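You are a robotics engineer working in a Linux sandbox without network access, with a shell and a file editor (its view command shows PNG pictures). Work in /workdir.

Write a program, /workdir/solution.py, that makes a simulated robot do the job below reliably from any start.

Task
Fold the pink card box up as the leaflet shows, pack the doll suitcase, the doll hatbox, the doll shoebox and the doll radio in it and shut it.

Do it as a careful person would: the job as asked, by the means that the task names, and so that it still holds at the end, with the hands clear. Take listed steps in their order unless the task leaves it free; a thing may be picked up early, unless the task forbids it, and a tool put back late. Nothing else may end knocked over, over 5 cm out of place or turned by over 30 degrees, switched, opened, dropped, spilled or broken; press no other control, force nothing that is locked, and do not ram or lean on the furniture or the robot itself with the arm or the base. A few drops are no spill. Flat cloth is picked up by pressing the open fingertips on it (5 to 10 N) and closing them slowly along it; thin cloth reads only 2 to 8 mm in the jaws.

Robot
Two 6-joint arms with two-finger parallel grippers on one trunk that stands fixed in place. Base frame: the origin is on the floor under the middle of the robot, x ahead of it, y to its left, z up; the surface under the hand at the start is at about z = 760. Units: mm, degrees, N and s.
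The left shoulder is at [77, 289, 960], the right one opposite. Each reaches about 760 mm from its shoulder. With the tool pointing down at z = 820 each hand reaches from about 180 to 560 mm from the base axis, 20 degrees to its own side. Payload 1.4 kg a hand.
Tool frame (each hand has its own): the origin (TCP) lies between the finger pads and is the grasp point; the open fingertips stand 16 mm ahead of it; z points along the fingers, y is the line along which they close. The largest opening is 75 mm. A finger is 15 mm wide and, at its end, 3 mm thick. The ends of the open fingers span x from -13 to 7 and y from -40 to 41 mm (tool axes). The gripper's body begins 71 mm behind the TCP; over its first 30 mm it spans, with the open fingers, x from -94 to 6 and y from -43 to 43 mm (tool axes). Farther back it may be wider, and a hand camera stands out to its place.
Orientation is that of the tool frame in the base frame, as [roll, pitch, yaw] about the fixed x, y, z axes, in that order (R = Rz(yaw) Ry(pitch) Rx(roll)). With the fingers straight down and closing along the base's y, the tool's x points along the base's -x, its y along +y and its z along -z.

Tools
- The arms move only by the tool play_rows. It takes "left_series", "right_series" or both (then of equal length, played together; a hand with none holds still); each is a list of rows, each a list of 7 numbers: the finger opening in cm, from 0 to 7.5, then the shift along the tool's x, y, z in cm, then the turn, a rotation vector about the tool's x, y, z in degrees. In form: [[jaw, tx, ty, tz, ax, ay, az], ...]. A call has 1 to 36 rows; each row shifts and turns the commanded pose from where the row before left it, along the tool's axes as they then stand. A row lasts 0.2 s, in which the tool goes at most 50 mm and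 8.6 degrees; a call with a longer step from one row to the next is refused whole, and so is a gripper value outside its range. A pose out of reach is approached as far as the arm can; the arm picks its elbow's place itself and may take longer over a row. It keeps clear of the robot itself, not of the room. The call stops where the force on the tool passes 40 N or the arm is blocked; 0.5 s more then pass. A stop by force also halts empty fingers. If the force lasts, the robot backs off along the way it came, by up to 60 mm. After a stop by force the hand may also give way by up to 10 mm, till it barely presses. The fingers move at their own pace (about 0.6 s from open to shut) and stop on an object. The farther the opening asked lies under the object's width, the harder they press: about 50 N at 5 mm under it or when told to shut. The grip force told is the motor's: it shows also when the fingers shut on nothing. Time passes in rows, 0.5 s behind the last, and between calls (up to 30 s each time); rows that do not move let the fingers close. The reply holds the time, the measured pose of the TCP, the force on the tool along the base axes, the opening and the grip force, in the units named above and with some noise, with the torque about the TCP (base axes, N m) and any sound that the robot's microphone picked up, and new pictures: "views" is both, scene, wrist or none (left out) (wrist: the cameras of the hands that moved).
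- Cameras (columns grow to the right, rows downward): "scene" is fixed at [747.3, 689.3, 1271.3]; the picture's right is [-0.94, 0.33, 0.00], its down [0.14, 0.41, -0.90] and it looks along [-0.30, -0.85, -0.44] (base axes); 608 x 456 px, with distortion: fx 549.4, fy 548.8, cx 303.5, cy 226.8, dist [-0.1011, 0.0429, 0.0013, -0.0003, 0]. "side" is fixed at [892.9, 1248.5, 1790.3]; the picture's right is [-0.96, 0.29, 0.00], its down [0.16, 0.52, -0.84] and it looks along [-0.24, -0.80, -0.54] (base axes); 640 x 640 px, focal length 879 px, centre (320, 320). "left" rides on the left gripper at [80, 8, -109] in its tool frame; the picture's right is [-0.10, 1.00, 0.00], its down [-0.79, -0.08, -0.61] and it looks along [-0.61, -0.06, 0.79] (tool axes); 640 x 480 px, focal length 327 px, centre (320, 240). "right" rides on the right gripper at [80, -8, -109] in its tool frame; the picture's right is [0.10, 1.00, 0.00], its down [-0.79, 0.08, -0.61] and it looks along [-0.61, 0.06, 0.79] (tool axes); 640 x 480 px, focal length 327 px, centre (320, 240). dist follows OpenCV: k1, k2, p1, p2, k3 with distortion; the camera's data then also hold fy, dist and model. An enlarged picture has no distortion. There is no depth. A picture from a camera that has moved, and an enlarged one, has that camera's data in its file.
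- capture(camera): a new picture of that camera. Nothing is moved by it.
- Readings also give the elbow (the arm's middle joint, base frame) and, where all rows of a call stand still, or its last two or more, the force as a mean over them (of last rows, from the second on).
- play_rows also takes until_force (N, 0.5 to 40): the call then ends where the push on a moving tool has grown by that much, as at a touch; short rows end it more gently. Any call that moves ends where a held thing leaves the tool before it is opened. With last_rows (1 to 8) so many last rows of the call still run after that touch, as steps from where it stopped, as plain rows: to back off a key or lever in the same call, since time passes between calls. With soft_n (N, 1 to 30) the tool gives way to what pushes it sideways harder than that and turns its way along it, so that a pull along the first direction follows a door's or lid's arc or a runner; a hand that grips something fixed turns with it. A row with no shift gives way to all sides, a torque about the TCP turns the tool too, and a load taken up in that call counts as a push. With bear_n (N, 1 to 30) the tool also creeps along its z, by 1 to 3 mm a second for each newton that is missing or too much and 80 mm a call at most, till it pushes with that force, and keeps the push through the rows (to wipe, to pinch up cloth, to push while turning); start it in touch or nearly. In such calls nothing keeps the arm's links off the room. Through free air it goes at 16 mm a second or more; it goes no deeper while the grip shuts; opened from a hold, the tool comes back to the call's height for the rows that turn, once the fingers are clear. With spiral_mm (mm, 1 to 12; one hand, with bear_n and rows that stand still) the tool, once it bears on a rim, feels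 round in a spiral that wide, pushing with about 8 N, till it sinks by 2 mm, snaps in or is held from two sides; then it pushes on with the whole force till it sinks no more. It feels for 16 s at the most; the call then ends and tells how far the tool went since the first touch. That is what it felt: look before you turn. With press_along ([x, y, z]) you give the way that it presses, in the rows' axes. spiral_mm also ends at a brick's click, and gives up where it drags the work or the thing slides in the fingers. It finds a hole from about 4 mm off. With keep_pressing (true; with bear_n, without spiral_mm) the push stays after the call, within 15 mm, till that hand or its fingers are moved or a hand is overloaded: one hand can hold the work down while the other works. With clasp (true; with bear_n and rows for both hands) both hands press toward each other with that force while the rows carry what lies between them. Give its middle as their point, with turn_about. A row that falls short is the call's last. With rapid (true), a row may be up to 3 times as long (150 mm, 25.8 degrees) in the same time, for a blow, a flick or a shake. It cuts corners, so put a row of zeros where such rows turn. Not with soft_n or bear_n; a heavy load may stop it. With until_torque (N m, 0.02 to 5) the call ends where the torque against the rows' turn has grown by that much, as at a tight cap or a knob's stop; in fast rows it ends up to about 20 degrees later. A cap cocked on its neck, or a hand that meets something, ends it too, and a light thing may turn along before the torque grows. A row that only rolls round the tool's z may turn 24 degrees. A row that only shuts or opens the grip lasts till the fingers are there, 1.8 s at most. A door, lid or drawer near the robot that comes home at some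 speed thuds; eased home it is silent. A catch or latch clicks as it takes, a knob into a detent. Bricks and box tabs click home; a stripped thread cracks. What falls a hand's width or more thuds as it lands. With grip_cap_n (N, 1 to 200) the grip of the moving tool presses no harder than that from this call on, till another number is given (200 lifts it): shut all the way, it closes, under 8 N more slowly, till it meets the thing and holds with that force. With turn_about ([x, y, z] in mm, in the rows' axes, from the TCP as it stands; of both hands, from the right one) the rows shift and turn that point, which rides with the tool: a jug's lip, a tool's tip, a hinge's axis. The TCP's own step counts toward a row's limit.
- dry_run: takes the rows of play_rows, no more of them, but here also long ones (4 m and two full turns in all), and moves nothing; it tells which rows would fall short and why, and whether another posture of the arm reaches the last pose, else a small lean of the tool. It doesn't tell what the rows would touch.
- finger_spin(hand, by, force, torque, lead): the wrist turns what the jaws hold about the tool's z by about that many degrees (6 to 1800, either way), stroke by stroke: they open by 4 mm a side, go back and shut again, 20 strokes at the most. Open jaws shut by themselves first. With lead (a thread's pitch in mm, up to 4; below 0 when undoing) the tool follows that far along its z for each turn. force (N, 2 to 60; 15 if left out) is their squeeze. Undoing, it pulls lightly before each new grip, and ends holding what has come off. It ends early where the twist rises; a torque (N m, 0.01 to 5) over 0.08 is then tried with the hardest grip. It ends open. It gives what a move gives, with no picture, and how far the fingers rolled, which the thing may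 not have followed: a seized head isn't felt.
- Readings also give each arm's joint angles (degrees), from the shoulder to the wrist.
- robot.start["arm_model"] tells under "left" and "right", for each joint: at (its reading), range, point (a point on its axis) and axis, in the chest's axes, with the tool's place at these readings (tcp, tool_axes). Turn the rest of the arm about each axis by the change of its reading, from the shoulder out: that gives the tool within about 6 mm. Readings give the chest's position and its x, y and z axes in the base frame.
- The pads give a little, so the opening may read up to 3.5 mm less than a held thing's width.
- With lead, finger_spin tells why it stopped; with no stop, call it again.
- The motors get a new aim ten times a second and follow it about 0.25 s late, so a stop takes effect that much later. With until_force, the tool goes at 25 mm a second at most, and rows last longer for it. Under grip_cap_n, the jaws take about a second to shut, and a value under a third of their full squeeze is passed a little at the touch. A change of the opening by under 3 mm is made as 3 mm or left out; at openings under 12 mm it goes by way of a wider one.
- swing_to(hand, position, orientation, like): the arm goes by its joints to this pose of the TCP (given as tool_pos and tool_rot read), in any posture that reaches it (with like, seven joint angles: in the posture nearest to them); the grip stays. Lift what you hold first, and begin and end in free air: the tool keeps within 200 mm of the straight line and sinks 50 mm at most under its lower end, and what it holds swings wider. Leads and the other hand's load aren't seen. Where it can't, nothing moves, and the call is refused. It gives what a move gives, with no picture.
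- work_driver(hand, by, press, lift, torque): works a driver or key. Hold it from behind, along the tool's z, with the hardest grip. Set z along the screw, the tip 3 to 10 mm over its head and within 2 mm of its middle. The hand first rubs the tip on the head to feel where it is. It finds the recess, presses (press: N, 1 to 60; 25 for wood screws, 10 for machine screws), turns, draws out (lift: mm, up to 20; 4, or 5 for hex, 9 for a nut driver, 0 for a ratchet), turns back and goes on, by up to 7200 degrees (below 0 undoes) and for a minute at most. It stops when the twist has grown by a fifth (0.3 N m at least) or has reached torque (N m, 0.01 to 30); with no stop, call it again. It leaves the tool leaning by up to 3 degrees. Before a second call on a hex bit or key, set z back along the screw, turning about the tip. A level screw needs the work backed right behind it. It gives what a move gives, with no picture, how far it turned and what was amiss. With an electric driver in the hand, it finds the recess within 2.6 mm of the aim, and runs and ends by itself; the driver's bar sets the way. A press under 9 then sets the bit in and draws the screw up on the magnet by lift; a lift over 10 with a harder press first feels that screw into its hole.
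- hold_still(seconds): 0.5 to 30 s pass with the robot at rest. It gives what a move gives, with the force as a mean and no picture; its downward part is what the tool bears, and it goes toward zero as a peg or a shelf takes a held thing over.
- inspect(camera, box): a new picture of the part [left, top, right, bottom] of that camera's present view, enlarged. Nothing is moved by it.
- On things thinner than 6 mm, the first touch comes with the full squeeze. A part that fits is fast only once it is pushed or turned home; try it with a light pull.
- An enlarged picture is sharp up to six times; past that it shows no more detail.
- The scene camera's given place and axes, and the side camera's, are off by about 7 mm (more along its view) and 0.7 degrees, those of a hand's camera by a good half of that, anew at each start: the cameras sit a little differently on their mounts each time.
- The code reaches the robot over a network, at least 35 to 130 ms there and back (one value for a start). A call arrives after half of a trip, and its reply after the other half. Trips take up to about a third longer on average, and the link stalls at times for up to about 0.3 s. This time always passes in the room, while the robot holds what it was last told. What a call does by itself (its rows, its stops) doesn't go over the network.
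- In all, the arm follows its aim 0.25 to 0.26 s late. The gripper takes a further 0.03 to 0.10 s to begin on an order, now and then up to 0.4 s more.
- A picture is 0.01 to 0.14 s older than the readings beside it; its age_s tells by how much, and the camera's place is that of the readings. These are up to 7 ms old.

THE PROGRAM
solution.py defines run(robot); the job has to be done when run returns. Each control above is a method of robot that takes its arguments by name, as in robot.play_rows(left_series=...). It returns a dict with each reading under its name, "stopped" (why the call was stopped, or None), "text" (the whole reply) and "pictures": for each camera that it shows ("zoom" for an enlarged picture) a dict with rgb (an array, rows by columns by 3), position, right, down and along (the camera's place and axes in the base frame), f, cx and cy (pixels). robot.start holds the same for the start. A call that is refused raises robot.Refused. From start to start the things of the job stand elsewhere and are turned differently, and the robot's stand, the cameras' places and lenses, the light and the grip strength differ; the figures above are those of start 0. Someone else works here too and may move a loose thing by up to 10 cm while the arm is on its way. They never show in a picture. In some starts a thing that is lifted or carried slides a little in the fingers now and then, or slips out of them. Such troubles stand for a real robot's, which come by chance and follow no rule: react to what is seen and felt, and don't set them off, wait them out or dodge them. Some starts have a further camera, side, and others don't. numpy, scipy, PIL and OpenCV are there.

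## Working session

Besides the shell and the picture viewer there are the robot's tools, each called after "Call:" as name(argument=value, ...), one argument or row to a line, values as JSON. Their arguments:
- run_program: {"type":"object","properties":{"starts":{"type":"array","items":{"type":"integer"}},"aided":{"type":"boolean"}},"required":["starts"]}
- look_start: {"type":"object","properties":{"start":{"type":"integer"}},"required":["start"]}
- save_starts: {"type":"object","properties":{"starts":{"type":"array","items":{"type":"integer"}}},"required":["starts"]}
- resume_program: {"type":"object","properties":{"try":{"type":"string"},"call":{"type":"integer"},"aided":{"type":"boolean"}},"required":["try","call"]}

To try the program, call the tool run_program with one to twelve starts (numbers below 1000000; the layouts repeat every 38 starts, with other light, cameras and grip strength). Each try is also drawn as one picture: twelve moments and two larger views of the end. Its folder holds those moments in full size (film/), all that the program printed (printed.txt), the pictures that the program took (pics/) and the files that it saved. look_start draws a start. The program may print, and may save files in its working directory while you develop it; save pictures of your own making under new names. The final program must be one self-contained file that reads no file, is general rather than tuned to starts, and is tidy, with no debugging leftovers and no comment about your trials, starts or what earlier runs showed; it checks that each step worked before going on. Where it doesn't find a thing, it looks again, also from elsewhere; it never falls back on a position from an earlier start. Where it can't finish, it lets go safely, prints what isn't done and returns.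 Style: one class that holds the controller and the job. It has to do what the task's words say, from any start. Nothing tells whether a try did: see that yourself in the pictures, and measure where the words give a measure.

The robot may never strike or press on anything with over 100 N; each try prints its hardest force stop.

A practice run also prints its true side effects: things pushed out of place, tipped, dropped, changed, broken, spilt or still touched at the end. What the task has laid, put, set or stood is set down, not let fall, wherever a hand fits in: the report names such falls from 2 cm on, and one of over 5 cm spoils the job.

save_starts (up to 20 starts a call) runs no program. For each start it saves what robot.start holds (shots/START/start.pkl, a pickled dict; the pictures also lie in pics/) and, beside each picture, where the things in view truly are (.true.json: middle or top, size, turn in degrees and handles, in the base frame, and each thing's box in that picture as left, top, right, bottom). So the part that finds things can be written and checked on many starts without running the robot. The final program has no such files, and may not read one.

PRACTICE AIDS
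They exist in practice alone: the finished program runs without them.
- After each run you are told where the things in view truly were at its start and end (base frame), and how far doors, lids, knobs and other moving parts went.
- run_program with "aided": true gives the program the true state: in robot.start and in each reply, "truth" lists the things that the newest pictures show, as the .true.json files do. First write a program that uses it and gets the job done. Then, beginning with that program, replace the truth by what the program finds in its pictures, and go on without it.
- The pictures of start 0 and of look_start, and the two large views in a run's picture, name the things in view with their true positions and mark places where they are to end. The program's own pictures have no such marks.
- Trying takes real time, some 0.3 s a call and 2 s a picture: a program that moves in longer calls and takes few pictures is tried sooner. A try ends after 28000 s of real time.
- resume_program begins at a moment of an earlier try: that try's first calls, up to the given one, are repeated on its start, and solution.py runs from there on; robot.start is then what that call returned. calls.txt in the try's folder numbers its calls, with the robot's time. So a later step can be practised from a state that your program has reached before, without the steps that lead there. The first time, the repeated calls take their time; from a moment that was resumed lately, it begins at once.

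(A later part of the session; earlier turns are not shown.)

```bash
cd /workdir/src && ls -la && wc -l *.py && grep -n "^    def \|^def \|^class " c_job.py
```

```text
total 276
drwxr-xr-x 2 agent agent  4096 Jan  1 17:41 .
drwxr-xr-x 8 agent agent  4096 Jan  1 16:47 ..
-rw-r--r-- 1 agent agent 28689 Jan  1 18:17 a_geom.py
-rw-r--r-- 1 agent agent 51372 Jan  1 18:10 b_core.py
-rw-r--r-- 1 agent agent 64468 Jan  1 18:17 c_job.py
-rw-r--r-- 1 agent agent  7356 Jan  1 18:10 d_dev.py
-rw-r--r-- 1 agent agent   753 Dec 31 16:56 e1.py
-rw-r--r-- 1 agent agent   424 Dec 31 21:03 e10.py
-rw-r--r-- 1 agent agent   205 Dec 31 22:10 e11.py
-rw-r--r-- 1 agent agent   672 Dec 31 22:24 e12.py
-rw-r--r-- 1 agent agent   280 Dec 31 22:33 e13.py
-rw-r--r-- 1 agent agent  1790 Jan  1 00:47 e14.py
-rw-r--r-- 1 agent agent  1309 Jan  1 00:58 e15.py
-rw-r--r-- 1 agent agent   637 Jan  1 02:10 e16.py
-rw-r--r-- 1 agent agent   213 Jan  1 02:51 e17.py
-rw-r--r-- 1 agent agent   641 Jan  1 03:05 e18.py
-rw-r--r-- 1 agent agent    38 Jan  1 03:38 e19.py
-rw-r--r-- 1 agent agent  2062 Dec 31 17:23 e2.py
-rw-r--r-- 1 agent agent  1452 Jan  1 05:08 e20.py
-rw-r--r-- 1 agent agent   539 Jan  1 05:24 e21.py
-rw-r--r-- 1 agent agent    90 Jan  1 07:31 e22.py
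-rw-r--r-- 1 agent agent  1547 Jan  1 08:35 e23.py
-rw-r--r-- 1 agent agent   823 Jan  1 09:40 e24.py
-rw-r--r-- 1 agent agent  2689 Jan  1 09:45 e25.py
-rw-r--r-- 1 agent agent  2136 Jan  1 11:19 e26.py
-rw-r--r-- 1 agent agent  1413 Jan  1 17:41 e27.py
-rw-r--r-- 1 agent agent  1322 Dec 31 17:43 e3.py
-rw-r--r-- 1 agent agent  1888 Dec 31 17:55 e4.py
-rw-r--r-- 1 agent agent   811 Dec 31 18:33 e5.py
-rw-r--r-- 1 agent agent  1258 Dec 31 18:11 e6.py
-rw-r--r-- 1 agent agent   481 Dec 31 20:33 e7.py
-rw-r--r-- 1 agent agent   652 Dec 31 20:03 e8.py
-rw-r--r-- 1 agent agent   188 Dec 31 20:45 e9.py
-rwxr-xr-x 1 agent agent   199 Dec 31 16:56 mk.sh
   587 a_geom.py
   858 b_core.py
  1011 c_job.py
   134 d_dev.py
    15 e1.py
    10 e10.py
     6 e11.py
    16 e12.py
     8 e13.py
    39 e14.py
    27 e15.py
    14 e16.py
     6 e17.py
    15 e18.py
     4 e19.py
    43 e2.py
    23 e20.py
    13 e21.py
     5 e22.py
    34 e23.py
    25 e24.py
    43 e25.py
    41 e26.py
    37 e27.py
    28 e3.py
    30 e4.py
    16 e5.py
    16 e6.py
    13 e7.py
    15 e8.py
     6 e9.py
  3138 total
4:    def options(self, hand, move, count):
36:    def pins(self, region):
46:    def holds(self, move):
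56:    def card_clear(self, poses, move):
62:    def choose(self, moves, busy=None):
98:    def side_by_side(self, hand, move, q, held_q, merit, least):
113:    def arrange(self, moves, busy=None):
134:    def confirm(self, *names):
141:    def bring(self, ends, margin=10):
160:    def pin(self, hold, press):
172:    def unpin(self):
180:    def upright(self, across, lean, pitch=35, count=1500):
189:    def edge_stroke(self, name, top, press=0, back=30):
210:    def lift_edge(self, hand, move):
225:    def squash(self, hand, move):
237:    def fold_flat(self, moves, _):
258:    def lead(self, hand, places, forces, tip, jaws=None, offset=0, along_force=False):
273:    def grip(self, name, shapes, slant=55, opening=36, pivot=False, count=2500, **more):
288:    def take(self, hand, move, force=200):
292:    def let_go(self, hand, opening=36, way=45):
297:    def ajar_moves(self, name, tries):
312:    def tip(self, hand, move):
319:    def set_ajar(self, moves, _):
325:    def touching(self, name, spots, shapes, axes, side=0):
339:    def ear_move(self, name):
363:    def fold_ear(self, moves, _):
372:    def steer(self, hand, move, keys):
383:    def roll_move(self):
419:    def roll_front(self, moves, _):
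433:    def seat_tabs(self, hand, seat):
456:    def tab_move(self):
465:    def prods(axes, direction, least, best):
474:    def back_moves(self, top=88):
479:    def break_back(self, moves, _):
488:    def on_panel(self, name, y, gap=0., **creases):
493:    def lid_move(self):
518:    def tuck_move(self):
533:    def stand(self, hand, move, key, force, offset):
540:    def tuck_flap(self, hand, move, offset):
566:    def shut_lid(self, moves, _):
595:    def item_frame(self, name):
600:    def put(self, name, foot, yaw):
604:    def packed(self, name):
609:    def picks(self, name, count=4000):
624:    def lays(self, name, feet, yaws, merit, touch, count=1500):
638:    def rake_moves(self, name):
651:    def rake(self, moves):
665:    def pack_moves(self, name, count=6000):
679:    def spot(self, name, hand):
688:    def seek(self, name):
696:    def carry(self, moves):
752:    def wall_grips(self, shapes):
756:    def within_reach(self, poses, moves, count=90):
780:    def chances(self, poses, moves):
794:    def tilt(self):
798:    def ways(self, stride):
823:    def make_room(self, groups):
833:    def best_place(self, groups, poses, cost):
857:    def steps_in_reach(self, groups):
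868:    def can(self, step):
875:    def way_back(cost, node):
883:    def shift_box(self, pose):
890:    def slide(self, poses):
920:    def steps(self):
951:    def advance(self, groups):
967:    def withdraw(self):
979:    def work(self):
```

```bash
cd /workdir/src && sed -n 1,464p c_job.py
```

```text
    # ------------------------------------------------------------ choosing poses

    def options(self, hand, move, count):
        """The best of a move's variants that this hand can do: their numbers, joint readings and merits."""
        move.axes = np.broadcast_to(move.axes, move.places.shape + (3,))
        q, room = self.joints(hand, move.places, move.axes)
        room = room.min(1)
        merit, reached = move.merit + .3 * np.minimum(room, 18), np.nonzero(room > 5)[0]
        for failed in self.failed[hand]:
            merit -= 7 * np.exp(-((q[:, 1] - failed) ** 2).sum(1) / 40 ** 2)
        for k, load in getattr(move, 'loads', {}).items():
            extra = self.push(hand, q[reached, k], load)
            give = shift_by(hand, q[reached, k], extra) / GIVE
            merit[reached] -= 12 * np.maximum(give - .8, 0)
            room[reached] *= (give < 1.3) & (joint_room(q[reached, k] + extra) > 2)
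        order, slacks = np.argsort(self.random.normal(size=len(room)) * (1 + count / 50) - merit), np.full(len(room), 8.)
        order, found = order[room[order] > 5], np.zeros(0, int)
        for first in range(0, min(len(order), 1500), 4 * count):
            keep = order[first:first + 4 * count]
            for k, (jaw, shape) in enumerate(zip(move.jaws, move.shapes)):
                if len(keep):
                    gaps = self.gaps(hand, q[keep, k], jaw, shape, skip=('arm', *move.skip))
                    slack = np.min([gap for name, gap in gaps.items() if name not in move.touch], 0)
                    slacks[keep] = np.minimum(slacks[keep], slack)
                    keep = keep[(slack > 1.5) & (np.min(list(gaps.values()), 0) > -3)]
            for k, load in getattr(move, 'loads', {}).items():
                keep = keep[self.beam_gap(hand, q[keep, k] + self.push(hand, q[keep, k], load)) > 4]
            found = np.r_[found, keep]
            if len(found) >= count:
                break
        merit += .5 * (slacks - 8)
        found = found[np.argsort(-merit[found])][:count]
        return found, q[found], merit[found]

    def pins(self, region):
        """A move in which the shut fingers come down between two corners, on flat card or on the front wall's top."""
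        axes = self.leans(50, 9000 if region == RIM else 2500)
        spots = np.c_[self.random.uniform(*region, (len(axes), 2)), np.full(len(axes), 51. if region == RIM else 3.)]
        tips = foremost(axes, -Z) + np.outer(-2 * np.sign(axes[:, 2, 1]), Y)
        under = [name for name in NAMES if panel_gap(self.shape(), name, spots).min() < 8 and (region == RIM or abs(self.angle(name)) < 20)]
        merit = -.1 * acos(-axes[:, 2, 2]) - .02 * np.linalg.norm(spots[:, :2] - np.mean(region, 0), axis=1)
        return SimpleNamespace(places=(spots - apply(axes, tips))[:, None] + [30 * Z, 0 * Z], axes=axes[:, None].repeat(2, 1),
                               merit=merit, jaws=[0, 0], touch=('table', *under), skip=(), spot=spots, tip=tips)

    def holds(self, move):
        """Ways to hold the box down in a move's region, while it goes through its shapes."""
        held = move.shapes[:getattr(move, 'release', None)]
        shapes = [self.shape(), *held[::-max(1, len(held) // 5)]]
        keys, ways = np.minimum(range(len(shapes)), 1), [self.pins(move.region)]
        if self.hold and np.array_equal(np.clip(self.hold.spot[:2], *move.region), self.hold.spot[:2]):
            ways.insert(0, varied(self.hold, merit=np.array([6.]), places=self.hold.places[None], axes=self.hold.axes[None], kept=True))
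        return [varied(way, places=way.places[:, keys], axes=way.axes[:, keys], shapes=shapes, jaws=0 * keys, loads={1: move.press})
                for way in ways]

    def card_clear(self, poses, move):
        """For each pose of the box, whether the card that a move raises stays clear of the things around."""
        points, now = np.array([card_points(shape) for shape in move.shapes[::-2]]), card_points(self.shape())
        points = points[points[..., 2] > now[:, 2] + 12][::3]
        return (self.field[cells(in_room(poses, points))] > 0).all(1)

    def choose(self, moves, busy=None):
        """The best hand and variant among some moves, its joint readings, and the other hand's hold if one is needed.
        A busy hand stays where it is."""
        @lru_cache(None)
        def helps(hand, k):
            ways = [way for way in self.holds(moves[k]) if getattr(way, 'hand', hand) == hand]
            return [(way, *self.options(hand, way, 200 // len(ways))) for way in ways]

        @lru_cache(None)
        def sequels(hand, k):
            return self.options(hand, moves[k].sequel, 60)[1]

        choices, best = [], (-np.inf,)
        for k, move in enumerate(moves):
            for hand in sorted(set(getattr(move, 'hands', SIDE)) - {busy}) * int(self.card_clear(self.x[None, BOX], move)[0]):
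                choices += [(merit, hand, k, number, q) for number, q, merit in zip(*self.options(hand, move, 24))]
        for merit, hand, k, number, q in sorted(choices, key=lambda choice: -choice[0]):
            move, other = moves[k], OTHER[hand]
            if not hasattr(move, 'region'):
                if not busy or self.apart(hand, q, max(move.jaws), self.reading(busy), 0).min() > 5:
                    return hand, variant(move, number), q, None
                continue
            if hasattr(move, 'sequel') and (self.apart(hand, q[-3:-1, None, None], 74, sequels(other, k), 0).min((0, 1, 3)) > 8).sum() < 4:
                continue
            for way, held, held_q, held_merit in helps(other, k):
                both = merit + held_merit + 4
                if hasattr(move, 'out'):
                    both -= .1 * abs(np.cross(np.reshape(way.spot, (-1, 3))[held] - move.places[number, 1], move.out)[:, 2])
                both = self.side_by_side(hand, move, q, held_q, both, best[0] + 1)
                if both.max(initial=-np.inf) > best[0]:
                    hold = self.hold if hasattr(way, 'kept') else varied(variant(way, held[both.argmax()]), hand=other)
                    best = both.max(), hand, variant(move, number), q, hold
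        if len(best) == 1:
            raise OutOfReach('no pose of the arms reaches the place')
        return best[1:]

    def side_by_side(self, hand, move, q, held_q, merit, least):
        """The merits of holds during a move, lowered where the arms come close; holds under the least are ruled out.
        The robot also keeps apart the poses that the arms are sent to in order to push."""
        held_q = np.concatenate([held_q[:, :2], held_q[:, 1:2] + self.push(OTHER[hand], held_q[:, 1:2], move.press)], 1)
        last = getattr(move, 'release', len(q)) - 1
        poses = [(k, q[k], 0) for k in (0, *range(last, 0, -2))] + \
                [(k, q[k] + self.push(hand, q[k], load), 5) for k, load in getattr(move, 'loads', {}).items()]
        lowered = merit.copy()
        for k, pose, ease in poses:
            rest = lowered > least
            if rest.any():
                apart = (self.apart(hand, pose, move.jaws[k], held_q[rest][:, [1, 2] if k else [0, 0]], 0) + [ease, 5]).min(1)
                lowered[rest] = np.where(apart > 5, np.minimum(lowered[rest], merit[rest] - 4 + .2 * apart), -np.inf)
        return np.where(lowered > least, lowered, -np.inf)

    def arrange(self, moves, busy=None):
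        """Chooses a hand and a variant among some moves, holds the box with the other hand if the move asks for
        that, and brings the hand to the move's first pose."""
        hand, move, q, hold = self.choose(moves, busy)
        self.failed[hand].append(q[1])
        self.bent.update(self.unsure)
        ends = {hand: (q[0], move.jaws[0])}
        if hold is None or hold is not self.hold:
            self.unpin()
            if hold:
                ends[hold.hand] = self.joints(hold.hand, hold.places[0], hold.axes[0])[0], 0
                self.failed[hold.hand].append(ends[hold.hand][0])
            elif not busy and self.apart(hand, q, 75, self.reading(OTHER[hand]), 75).min() < 25:
                ends[OTHER[hand]] = PARK, self.jaw[OTHER[hand]]
        self.bring(ends)
        if not busy:
            self.confirm(*self.unsure)
        if hold:
            self.pin(hold, move.press)
        return hand, move

    def confirm(self, *names):
        """Makes sure that the box and these of its creases are still as they were when a move was planned."""
        pose, angles = self.x[BOX], self.angles()
        quality, _ = self.update(self.snapshots(), [], names)
        if quality < .25 or (abs(self.x[BOX] - pose) > [9, 9, 4]).any() or abs(self.angles() - angles).max() > 12:
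            raise Moved("the box isn't as it was")

    def bring(self, ends, margin=10):
        """Takes the hands to their joint readings and openings, one after the other, parking one if it is in the way."""
        orders = [[(hand, *ends[hand]) for hand in order] for order in permutations(ends)]
        parked = {hand: (hand, PARK, self.jaw[hand]) for hand in ends}
        orders += [[parked[order[-1][0]], *order] for order in orders] + \
                  [[parked[step[0]] for step in order] + order for order in orders if len(order) > 1]
        for tries, order in product((0, 60, 400), orders):
            state, ways = {hand: (self.reading(hand), self.opening(hand)) for hand in SIDE}, []
            for hand, end, jaw in order:
                ways.append(self.way_between(hand, state[hand][0], end, max(jaw, state[hand][1]), margin, state[OTHER[hand]], tries))
                state[hand] = end, jaw
                if ways[-1] is None:
                    break
            else:
                for (hand, _, jaw), way in zip(order, ways):
                    self.travel(hand, way, jaw)
                return
        raise Trouble('the arms find no free way')

    def pin(self, hold, press):
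        """Presses the box on the table with a force."""
        hand, place, tip = hold.hand, hold.places[1], hold.tip
        if not self.hold:
            place = place + self.lead(hand, [place + 9 * Z], [0 * Z], tip) * [1, 1, .5]
            self.follow(hand, [place - Z] * 3, forces=[-2 * Z, press * Z * .6, press], tip=tip, step=6)
        if np.linalg.norm(self.force[hand] - press) > 1:
            self.follow(hand, self.tool(hand, self.goal[hand])[0], forces=press, tip=tip)
        self.hold, hold.press = hold, press
        if self.point(hand, tip)[2] < hold.spot[2] - 14 + .7 * press[2]:
            raise Trouble('the fingers slipped off the wall')

    def unpin(self):
        hold, self.hold = self.hold, None
        if hold:
            place = self.tool(hold.hand, self.goal[hold.hand])[0]
            self.follow(hold.hand, [place, place + 33 * Z], tip=hold.tip, step=9)

    # ------------------------------------------------------------ folding

    def upright(self, across, lean, pitch=35, count=1500):
        """Tool axes whose fingers close along a level direction and lean toward it, and the finger on that side."""
        side = self.random.choice([-1., 1.], count)
        y = np.outer(side, across)
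        pitches = self.random.uniform(-pitch, pitch, count)
        axes = about(np.cross(Z, across), self.random.uniform(*lean, count)) @ about(across, pitches) @ \
            np.stack([np.cross(y, -Z), y, 0 * y - Z], -1)
        return axes, side, -.1 * abs(pitches)

    def edge_stroke(self, name, top, press=0, back=30):
        """A move in which the outer finger's pad leads a panel's free edge from the table up and over. Then it goes back
        beyond the upright; from 27 mm on, the inner finger draws the panel with it."""
        (_, point, axis, *_), (length, along, region) = PANELS[name], STROKES[name]
        out, angles = np.cross(Z, axis), np.r_[0, 0, np.linspace(np.clip(self.angle(name), 8, 60), 78, 6), 90, 103, 120, 135, 150, 176]
        angles = np.r_[angles[angles < top - 4], top]
        axes, side, merit = self.upright(out, (4, 8))
        jaws = np.interp(angles, [45, 90], [60, 30])
        tips = foremost(axes, -Z)[:, None] + np.multiply.outer(np.outer(side, jaws / 2), Y)
        shift = self.random.uniform(*along, len(axes))
        radial, normal = (np.outer(f(angles), out) + np.outer(g(angles), Z) for f, g in ((cos, sin), (sin, lambda a: -cos(a))))
        path = point + 1.5 * normal + radial * np.where(angles < 82, length, length - 11)[:, None] \
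            - np.outer(np.where(angles < 82, np.minimum(length * sin(angles), 7 + angles / 10), 0), Z + .1 * out)
        path[:2] += [5 * out + 30 * Z, 5 * out]
        return SimpleNamespace(places=path + np.outer(shift, abs(axis))[:, None] - apply(axes[:, None], tips), axes=axes[:, None],
                               jaws=jaws, tips=tips, shapes=[self.shape()] * 2 + [self.shape(**{name: a}) for a in angles[2:]],
                               merit=merit - .03 * abs(shift - np.mean(along)), touch=('table', PANELS[name][0], 'base'),
                               skip=[other for other in NAMES if name in carriers(other)], angles=angles[2:], out=out, length=length,
                               name=name, region=region, press=TORQUE / length * out - 24 * Z, squash=press, back=back,
                               loads={1: -2.1 * TORQUE / length * out, 4: -2 * TORQUE / length * out, -1: -.8 * press * Z})

    def lift_edge(self, hand, move):
        """Lifts a panel that lies flat by the friction of a fingertip on its edge."""
        out, tip, length, angle, force = move.out, move.tips[0], move.length, 0, np.linalg.norm(move.loads[1])
        self.follow(hand, move.places[1] - [0 * Z, Z], move.axes[1], forces=[0 * Z, -2.5 * Z], tip=tip, step=5)
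        self.follow(hand, self.stay(hand), forces=-force * out - 2 * Z, tip=tip)
        start, hinge = self.stay(hand), self.point(hand, tip) - length * out
        for goal in range(12, 80, 9):
            ahead, along, normal = about(np.cross(out, Z), np.array([goal, angle + 4, angle + 94])) @ out
            self.follow(hand, start + length * (ahead - out), forces=TORQUE / length * min(angle / 14 + .5, 1) * normal - force * along, tip=tip, step=2)
            spoke = self.point(hand, tip) - hinge
            angle = atan2(spoke[2], spoke @ out)
            if angle > 34 or spoke @ along < length - 12:
                break
        self.follow(hand, [self.stay(hand) + 6 * Z, move.places[0] + 20 * Z + 4 * out], move.axes[1], tip=tip, step=6)

    def squash(self, hand, move):
        """Presses a panel that leans inward as far down as it goes, by force and not by way."""
        tip, axes = move.tips[-1], move.axes[-1]
        for share in (.3, .5, .75, 1, 1, 1):
            spoke = self.point(hand, tip) - PANELS[move.name][1]
            angle = 90 + atan2(-spoke @ move.out, spoke[2])
            spot = self.point(hand, tip) + (move.length - 14 - np.hypot(spoke @ move.out, spoke[2])) * (cos(angle) * move.out + sin(angle) * Z)
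            slant = min(angle + 20, 170)
            self.follow(hand, spot - axes @ tip, axes, forces=max(share * move.squash, 8) * (cos(slant) * Z - sin(slant) * move.out), tip=tip)
< truncated lines 234-248 >
...11], forces=forces[:9], tip=tip, step=3)
            with suppress(Stopped):
                self.squash(hand, move)
        else:
            self.follow(hand, move.places[2:6], jaws=move.jaws[2:6], forces=forces[:4], tip=tip, step=3)
            self.lead(hand, move.places[6:], .7 * forces[4:], tip, move.jaws[6:])
        clear = move.places[8] + move.back * move.out
        self.follow(hand, [*move.places[:7:-1], clear, clear + 30 * Z], move.axes[1], tip=tip, step=7)
        self.look(**{move.name: 90 if move.squash else 55})

    def lead(self, hand, places, forces, tip, jaws=None, offset=0, along_force=False):
        """Leads the tool through places against a load that is only roughly known. Gives the offset that it took."""
        axes = self.tool(hand, self.goal[hand])[1]
        for k, (place, force) in enumerate(zip(places, forces)):
            for _ in range(3):
                self.follow(hand, place + offset, jaws=None if jaws is None else jaws[k], forces=force, tip=tip, step=3)
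                miss = place + axes @ tip - self.point(hand, tip)
                if along_force:
                    miss = unit(force) * (miss @ unit(force))
                self.trace('miss', miss)
                offset = offset + .8 * np.clip(miss, -10, 10)
                if np.linalg.norm(miss) < (3 if k == len(places) - 1 else 8):
                    break
        return offset

    def grip(self, name, shapes, slant=55, opening=36, pivot=False, count=2500, **more):
        """A move in which the fingers come over a wall's edge, take it by its faces and go with it through these shapes.
        With pivot, the wall may do some of its turning between the pads."""
        (ends, inward), k, side = GRIPS[name], NUMBER[name], self.random.choice([-1., 1.], count)
        slants, share = self.random.uniform(-slant, slant, count), self.random.random(count)
        y, z = np.outer(side, Z), apply(about(Z, slants), inward)
        axes, shapes = np.stack([np.cross(y, z), y, z], -1), [self.shape()] * 2 + shapes
        turns, shifts = np.array([s[0][k] for s in shapes]), np.array([s[1][k] for s in shapes])
        places = (ends[0] + np.outer(share, np.subtract(ends[1], ends[0])))[:, None] - np.eye(len(shapes))[0, :, None] * 45 * z[:, None]
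        slip = pivot * self.random.random(count)
        swings = turn(np.multiply.outer(-slip, turn_of(turns @ turns[0].T))) @ turns if pivot else turns
        return SimpleNamespace(places=apply(turns, places) + shifts, axes=swings @ axes[:, None], shapes=shapes,
                               jaws=[opening] * 2 + [3] * (len(shapes) - 2), merit=-.06 * abs(slants) - 2 * abs(share - .5) - 3 * slip,
                               touch=(), skip=(name, 'top', 'inner', 'earL', 'earR') if name == 'front' else (name,), **more)

    def take(self, hand, move, force=200):
        self.follow(hand, move.places[1], move.axes[1], step=7)
        return self.clamp(hand, 0, force)

    def let_go(self, hand, opening=36, way=45):
        place, axes = self.tool(hand, self.goal[hand])
        self.clamp(hand, opening)
        self.follow(hand, place - way * axes[:, 2], step=8)

    def ajar_moves(self, name, tries):
        """Moves that bend a crease of flat card: the rest of the blank is tipped up by a wall that stands while
        the panel is held down, or a fingertip lifts the panel's edge."""
        (region, walls), top, moves = TIPPING[name], min(46 + 6 * tries, 64), []
        shapes = [self.shape(name, **{name: a}) for a in np.linspace(0, top, 5)[1:]]
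        for move in [self.grip(wall, shapes, 45) for wall in walls if self.angle(wall) > 70]:
            lever = np.linalg.norm(move.places[:, 3] - move.places[:, 2], axis=1) / np.radians(top / 4)
            moves.append(varied(move, name=name, region=region, press=-22 * Z, action=self.tip, lever=lever,
                                merit=move.merit - .15 * np.maximum(min(100, lever.max()) - lever, 0)))
        if name in STROKES and (name.startswith('side') or tries > 1):
            move = self.edge_stroke(name, 45)
            push = -min(3 + .4 * tries, 4) * TORQUE / move.length * move.out
            moves.append(varied(move, action=self.lift_edge, merit=move.merit - 12, loads={1: push, -1: push}, press=move.press - 3 * Z))
        return moves

    def tip(self, hand, move):
        self.take(hand, move)
        self.follow(hand, move.places[2:], move.axes[2:], forces=(.5 + TORQUE / move.lever) * unit(np.diff(move.places[1:], axis=0)), step=6)
        self.follow(hand, move.places[-2:0:-1], move.axes[-2:0:-1], step=8)
        self.let_go(hand)
        self.unpin()

    def set_ajar(self, moves, _):
        """Bends a panel's crease so far that it stays off the table."""
        hand, move = self.arrange(moves)
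        move.action(hand, move)
        self.look(**{move.name: 10})

    def touching(self, name, spots, shapes, axes, side=0):
        """Where a fingertip is when its finger just touches a panel's outer face, over these spots of the panel and
        in these shapes, and the points of the panel that it touches. Side names the finger, or is 0 for both."""
        balls, k = hand_balls(0), NUMBER[name]
        finger = balls[(balls[:, 3] == 0) & (balls[:, 2] > -46), :3] - TIP
        mine = np.outer(np.broadcast_to(side, len(axes)), finger[:, 1]) >= 0
        axes, tips, contacts = np.broadcast_to(axes, (len(axes), len(shapes), 3, 3)), [], []
        for i, ((x, y, gap), (turns, shifts)) in enumerate(zip(spots, shapes)):
            flat = finger @ np.swapaxes(axes[:, i], 1, 2) @ turns[k] + [x, y, 0]
            first = np.where((outside(name, flat) < 0) & mine, flat[..., 2], -99).argmax(1)
            contacts.append(flat[np.arange(len(flat)), first])
            tips.append(turns[k] @ [x, y, 0] + shifts[k] - np.outer(contacts[-1][:, 2] + gap, turns[k][:, 2]))
        return np.stack(tips, 1), np.stack(contacts, 1)

    def ear_move(self, name):
        """A move that swings an ear in and pinches it on its side. Unless the other ear props the side, it is
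        pushed near its foot, or the side would tip in and the ear's corner catch on the floor."""
        (sx, sy), wall, start = np.sign(PANELS[name][3][0]), PANELS[name][0], min(self.angle(name), 70)
        propped = max(self.angle(ear + name[-1]) for ear in ('ear', 'rear') if ear != name[:-1]) > 70
        angles = np.r_[start, start, [a for a in (-20, 5, 30, 55, 80, 105, 130, 155, 180) if a > start + 5]]
        heights = np.interp(angles, [80, 130], [28 if propped else 18, 33])
        spots = np.c_[sx * (96.5 + heights), sy * np.interp(angles, [55, 130], [114, 104]), np.r_[12, 12, 0 * angles[3:], -6]]
        shapes = [self.shape(**{name: a, wall: np.interp(a, [30, 105], [88, 92])}) for a in angles]
        axes, side, merit = self.upright(-sx * X, (0, 0), 45, 2000)
        twist = self.random.uniform(-1, 1, (len(axes), 3)) * [20, 25, 50] * self.random.random((len(axes), 1))
        axes = turn(twist[:, None] * np.interp(angles, [30, 105], [1, 0])[:, None]) @ axes[:, None]
        tips, contacts = self.touching(name, spots, shapes, axes, side)
        high, far = (abs(contacts[..., :2]) - [96.5, 68.3]).T
        tipping = (high / np.maximum(far, 1))[(angles > 0) & (angles < 100)].mean(0)
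        merit = .6 * merit - (4 if propped else 20) * tipping - .02 * np.linalg.norm(twist, axis=1)
        jaws = np.clip(98 - sx * tips[..., 0] + np.interp(angles, [30, 55, 80, 180], [-50, -20, 12, -4]), 0, 75)
        places = tips - apply(axes, finger_tip(side[:, None], jaws))
        places[:, 0] += (68 - heights[0]) * Z
        forces = 2 * np.c_[-sx * cos(angles), -sy * sin(angles), 0 * angles] * (angles < 170)[:, None]
        return SimpleNamespace(places=places, axes=axes, openings=jaws, jaws=np.median(jaws, 0), shapes=shapes, merit=merit,
                               touch=(wall,), skip=(name,), forces=forces, name=name, propped=propped,
                               region=np.add(((-70, -75), (70, 75)), (0, 25 * sy)).tolist(), press=-20 * Z)

    def fold_ear(self, moves, _):
        """Folds an ear so far that it springs back to square."""
        hand, move = self.arrange(moves)
        self.follow(hand, move.places[1], move.axes[1], move.openings[1], step=9)
        self.follow(hand, move.places[2:], move.axes[2:], move.openings[2:], move.forces[2:], step=6)
        place = move.places[-1] * [0, 1, 1] + np.sign(move.places[-1, 0]) * (89 if move.propped else 96) * X
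        self.follow(hand, [place, place + 36 * Z], jaws=12, step=6)
        self.look(**{move.name: 90})

    def steer(self, hand, move, keys):
        """Follows some of a move's poses one by one, and learns how much of its forces the card really takes."""
        forces, share = move.forces, 1
        for k in keys:
            self.follow(hand, move.places[k], move.axes[k], move.jaws[k], share * forces[k], step=5)
            (place, axes), (goal, goal_axes) = self.tool(hand), self.tool(hand, self.goal[hand])
            aside, aside_axes = self.tool(hand, self.goal[hand] + self.push(hand, self.goal[hand], forces[k]))
            ahead, given = (forces[k] @ (p + a @ TIP - goal - goal_axes @ TIP) for p, a in ((place, axes), (aside, aside_axes)))
            share = np.clip(share - .8 * ahead / given, .5, 1.7)
            self.trace('share', share)

    def roll_move(self):
        """A move in which one fingertip stands the front wall up and rolls its top and the inner wall over the
        ears, while the other finger comes down outside the front wall. A wall that has been rolled before is
        stood up by the outer finger. A key holds the inner fingertip's y and z, the opening, the lean, three creases
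        and the force along y and z."""
        axes, side, merit = self.upright(-Y, (-3, 3), 25)
        keys, bends = [], (self.angle('top'), self.angle('inner'))
        curl, steep = sum(bends), np.interp(sum(bends), [55, 100], [40, 20])
        slope = np.array([cos(steep), sin(steep)])
        for a in np.linspace(min(self.angle('front') + .5 * curl * (curl < 30), 50), 88, 6):
            force = np.interp(a, [15, 45], [5.5, 2]), np.interp(a, [15, 45, 88], [1.5, .6, 0])
            if curl < 30:
                keys.append((-75.5 - 101.4 * cos(a), max(101.4 * sin(a) - np.interp(a, [40, 88], [13, 22]), 2), 0, 12, a, 0, 0, *force))
            elif curl < 55:
                keys.append((*self.on_panel('inner', -152, 2, front=a)[1:], 0, 12, a, *bends, *force))
            else:
                keys.append((*75 * slope + [-73 - 52 * cos(a), 48 * sin(a) - 5], 75, steep, a, *bends, 4, 0))
        for least, room, lean in ((25, -20, 14), (45, 0, 16), (65, 15, 18), (85, 18, 20), (105, 12, 20), (118, 2, 14)):
            a = np.clip(curl, least, 118)
            top = min(a - 12, 90)
            _, y, z = self.on_panel('inner', -154.4, 2 * (a < 90), front=90, top=top, inner=a - top)
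            keys.append((y, z, max(y + 73 + room, 0) / cos(lean), lean, 90, top, a - top, 5 * max(cos(a), 0), -np.interp(a, [85, 118], [5.5, 8]) * sin(a)))
            if curl >= 55 and least < 80:
                keys[-1] = (*52 * slope + [-73, 44], 52, steep, 90, *bends, 4, 0)
        y, z, *rest = keys[0]
        keys = np.array([(y - 14, z + 35 + 15 * (curl > 30), *rest), (y - 14, z, *rest), *keys, (-39, 22, 34, 4, 90, 90, 48, 2, -8),
                         (-39, 5, 34, 0, 90, 90, 56, 2, -7), (-39, 75, 34, 0, 90, 90, 90, 0, 0)])
        axes = about(X, keys[:, 3]) @ axes[:, None]
        tips = foremost(axes[:, -1], -Z)[:, None] - np.multiply.outer(np.outer(side, keys[:, 2] / 2), Y)
        shift = self.random.uniform(-45, 45, len(axes))
        places = np.c_[0 * keys[:, 0], keys[:, :2]] + np.outer(shift, X)[:, None] - apply(axes, tips)
        return SimpleNamespace(places=places, axes=axes, jaws=keys[:, 2], merit=1.5 * merit - .05 * abs(shift), touch=('table',),
                               shapes=[self.shape(front=a, top=b, inner=c) for a, b, c in keys[:, 4:7]], skip=('front', 'top', 'inner'),
                               forces=np.c_[0 * keys[:, 0], keys[:, 7:]], seat=places[:, -1] - [0, 11.5, 75], loads={12: -8 * Z, -2: -25 * Z},
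                               region=((-70, 25 if curl >= 55 else 5), (70, 60)), press=-22 * Z)

    def roll_front(self, moves, _):
        """Rolls the front wall over the ears and seats its tabs."""
        hand, move = self.arrange(moves)
        if hasattr(move, 'forces'):
            self.follow(hand, move.places[1], move.axes[1], step=7)
            self.follow(hand, move.places[2:8], move.axes[2:8], move.jaws[2:8], move.forces[2:8], step=6)
            self.x[CREASES] = self.angles(front=85)
            self.update(self.snapshots(), ['front'], [])
            if self.angle('front') < 55:
                raise Trouble("the front wall didn't come up")
            self.steer(hand, move, range(8, 13))
            self.follow(hand, move.places[13:16], move.axes[13:16], move.jaws[13:16], move.forces[13:16])
        self.seat_tabs(hand, move.seat)

    def seat_tabs(self, hand, seat):
        """Pinches the inner wall against the front wall and draws it down with a light grip, until its tabs click.
        At the seat the fingertips would stand on the table between the two."""
        for height in (14, 8, 18, 12):
            self.follow(hand, seat + [0, 8, height])
            self.trace('pinch', self.clamp(hand, 0))
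            if self.opening(hand) < 11.3:
                break
            self.clamp(hand, self.opening(hand) + 18)
        for grip in (12, 12, 15, 10):
            if self.clicks > 1 or not 6 < self.clamp(hand, 0) < 13:
                break
            self.clamp(hand, 0, grip)
            with suppress(Stopped):
                self.follow(hand, [self.stay(hand)] * 3, forces=np.outer([-8, -16, -25], Z))
            self.follow(hand, self.stay(hand))
            if self.clicks < 2:
                self.clamp(hand, 15)
                self.lead(hand, [seat + 20 * Z], [0 * Z], TIP)
        self.clamp(hand, self.opening(hand) + 19)
        self.follow(hand, seat + [[0, 2, 16], [0, 0, 70]], step=6)
        self.look(**dict(front=90, top=81, inner=99, earL=90, earR=90, sideL=91, sideR=91) if self.clicks > 1 else dict(front=55, top=55, inner=62))

    def tab_move(self):
        """A move in which the fingers come down on both sides of the rolled front wall."""
        axes, _, merit = self.upright(-Y, (-3, 3), 30)
        shift = self.random.uniform(-40, 40, len(axes))
        seats = np.outer(shift, X) - 67.5 * Y - apply(axes, foremost(axes, -Z))
        return SimpleNamespace(places=seats[:, None] + [[0, 8, 80], [0, 8, 6]], axes=axes[:, None], jaws=[36, 36], shapes=[self.shape()] * 2,
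                               seat=seats, loads={1: -23 * Z}, merit=merit - .05 * abs(shift), touch=('base',), skip=('front', 'top', 'inner', 'earL', 'earR'))

    @staticmethod
```

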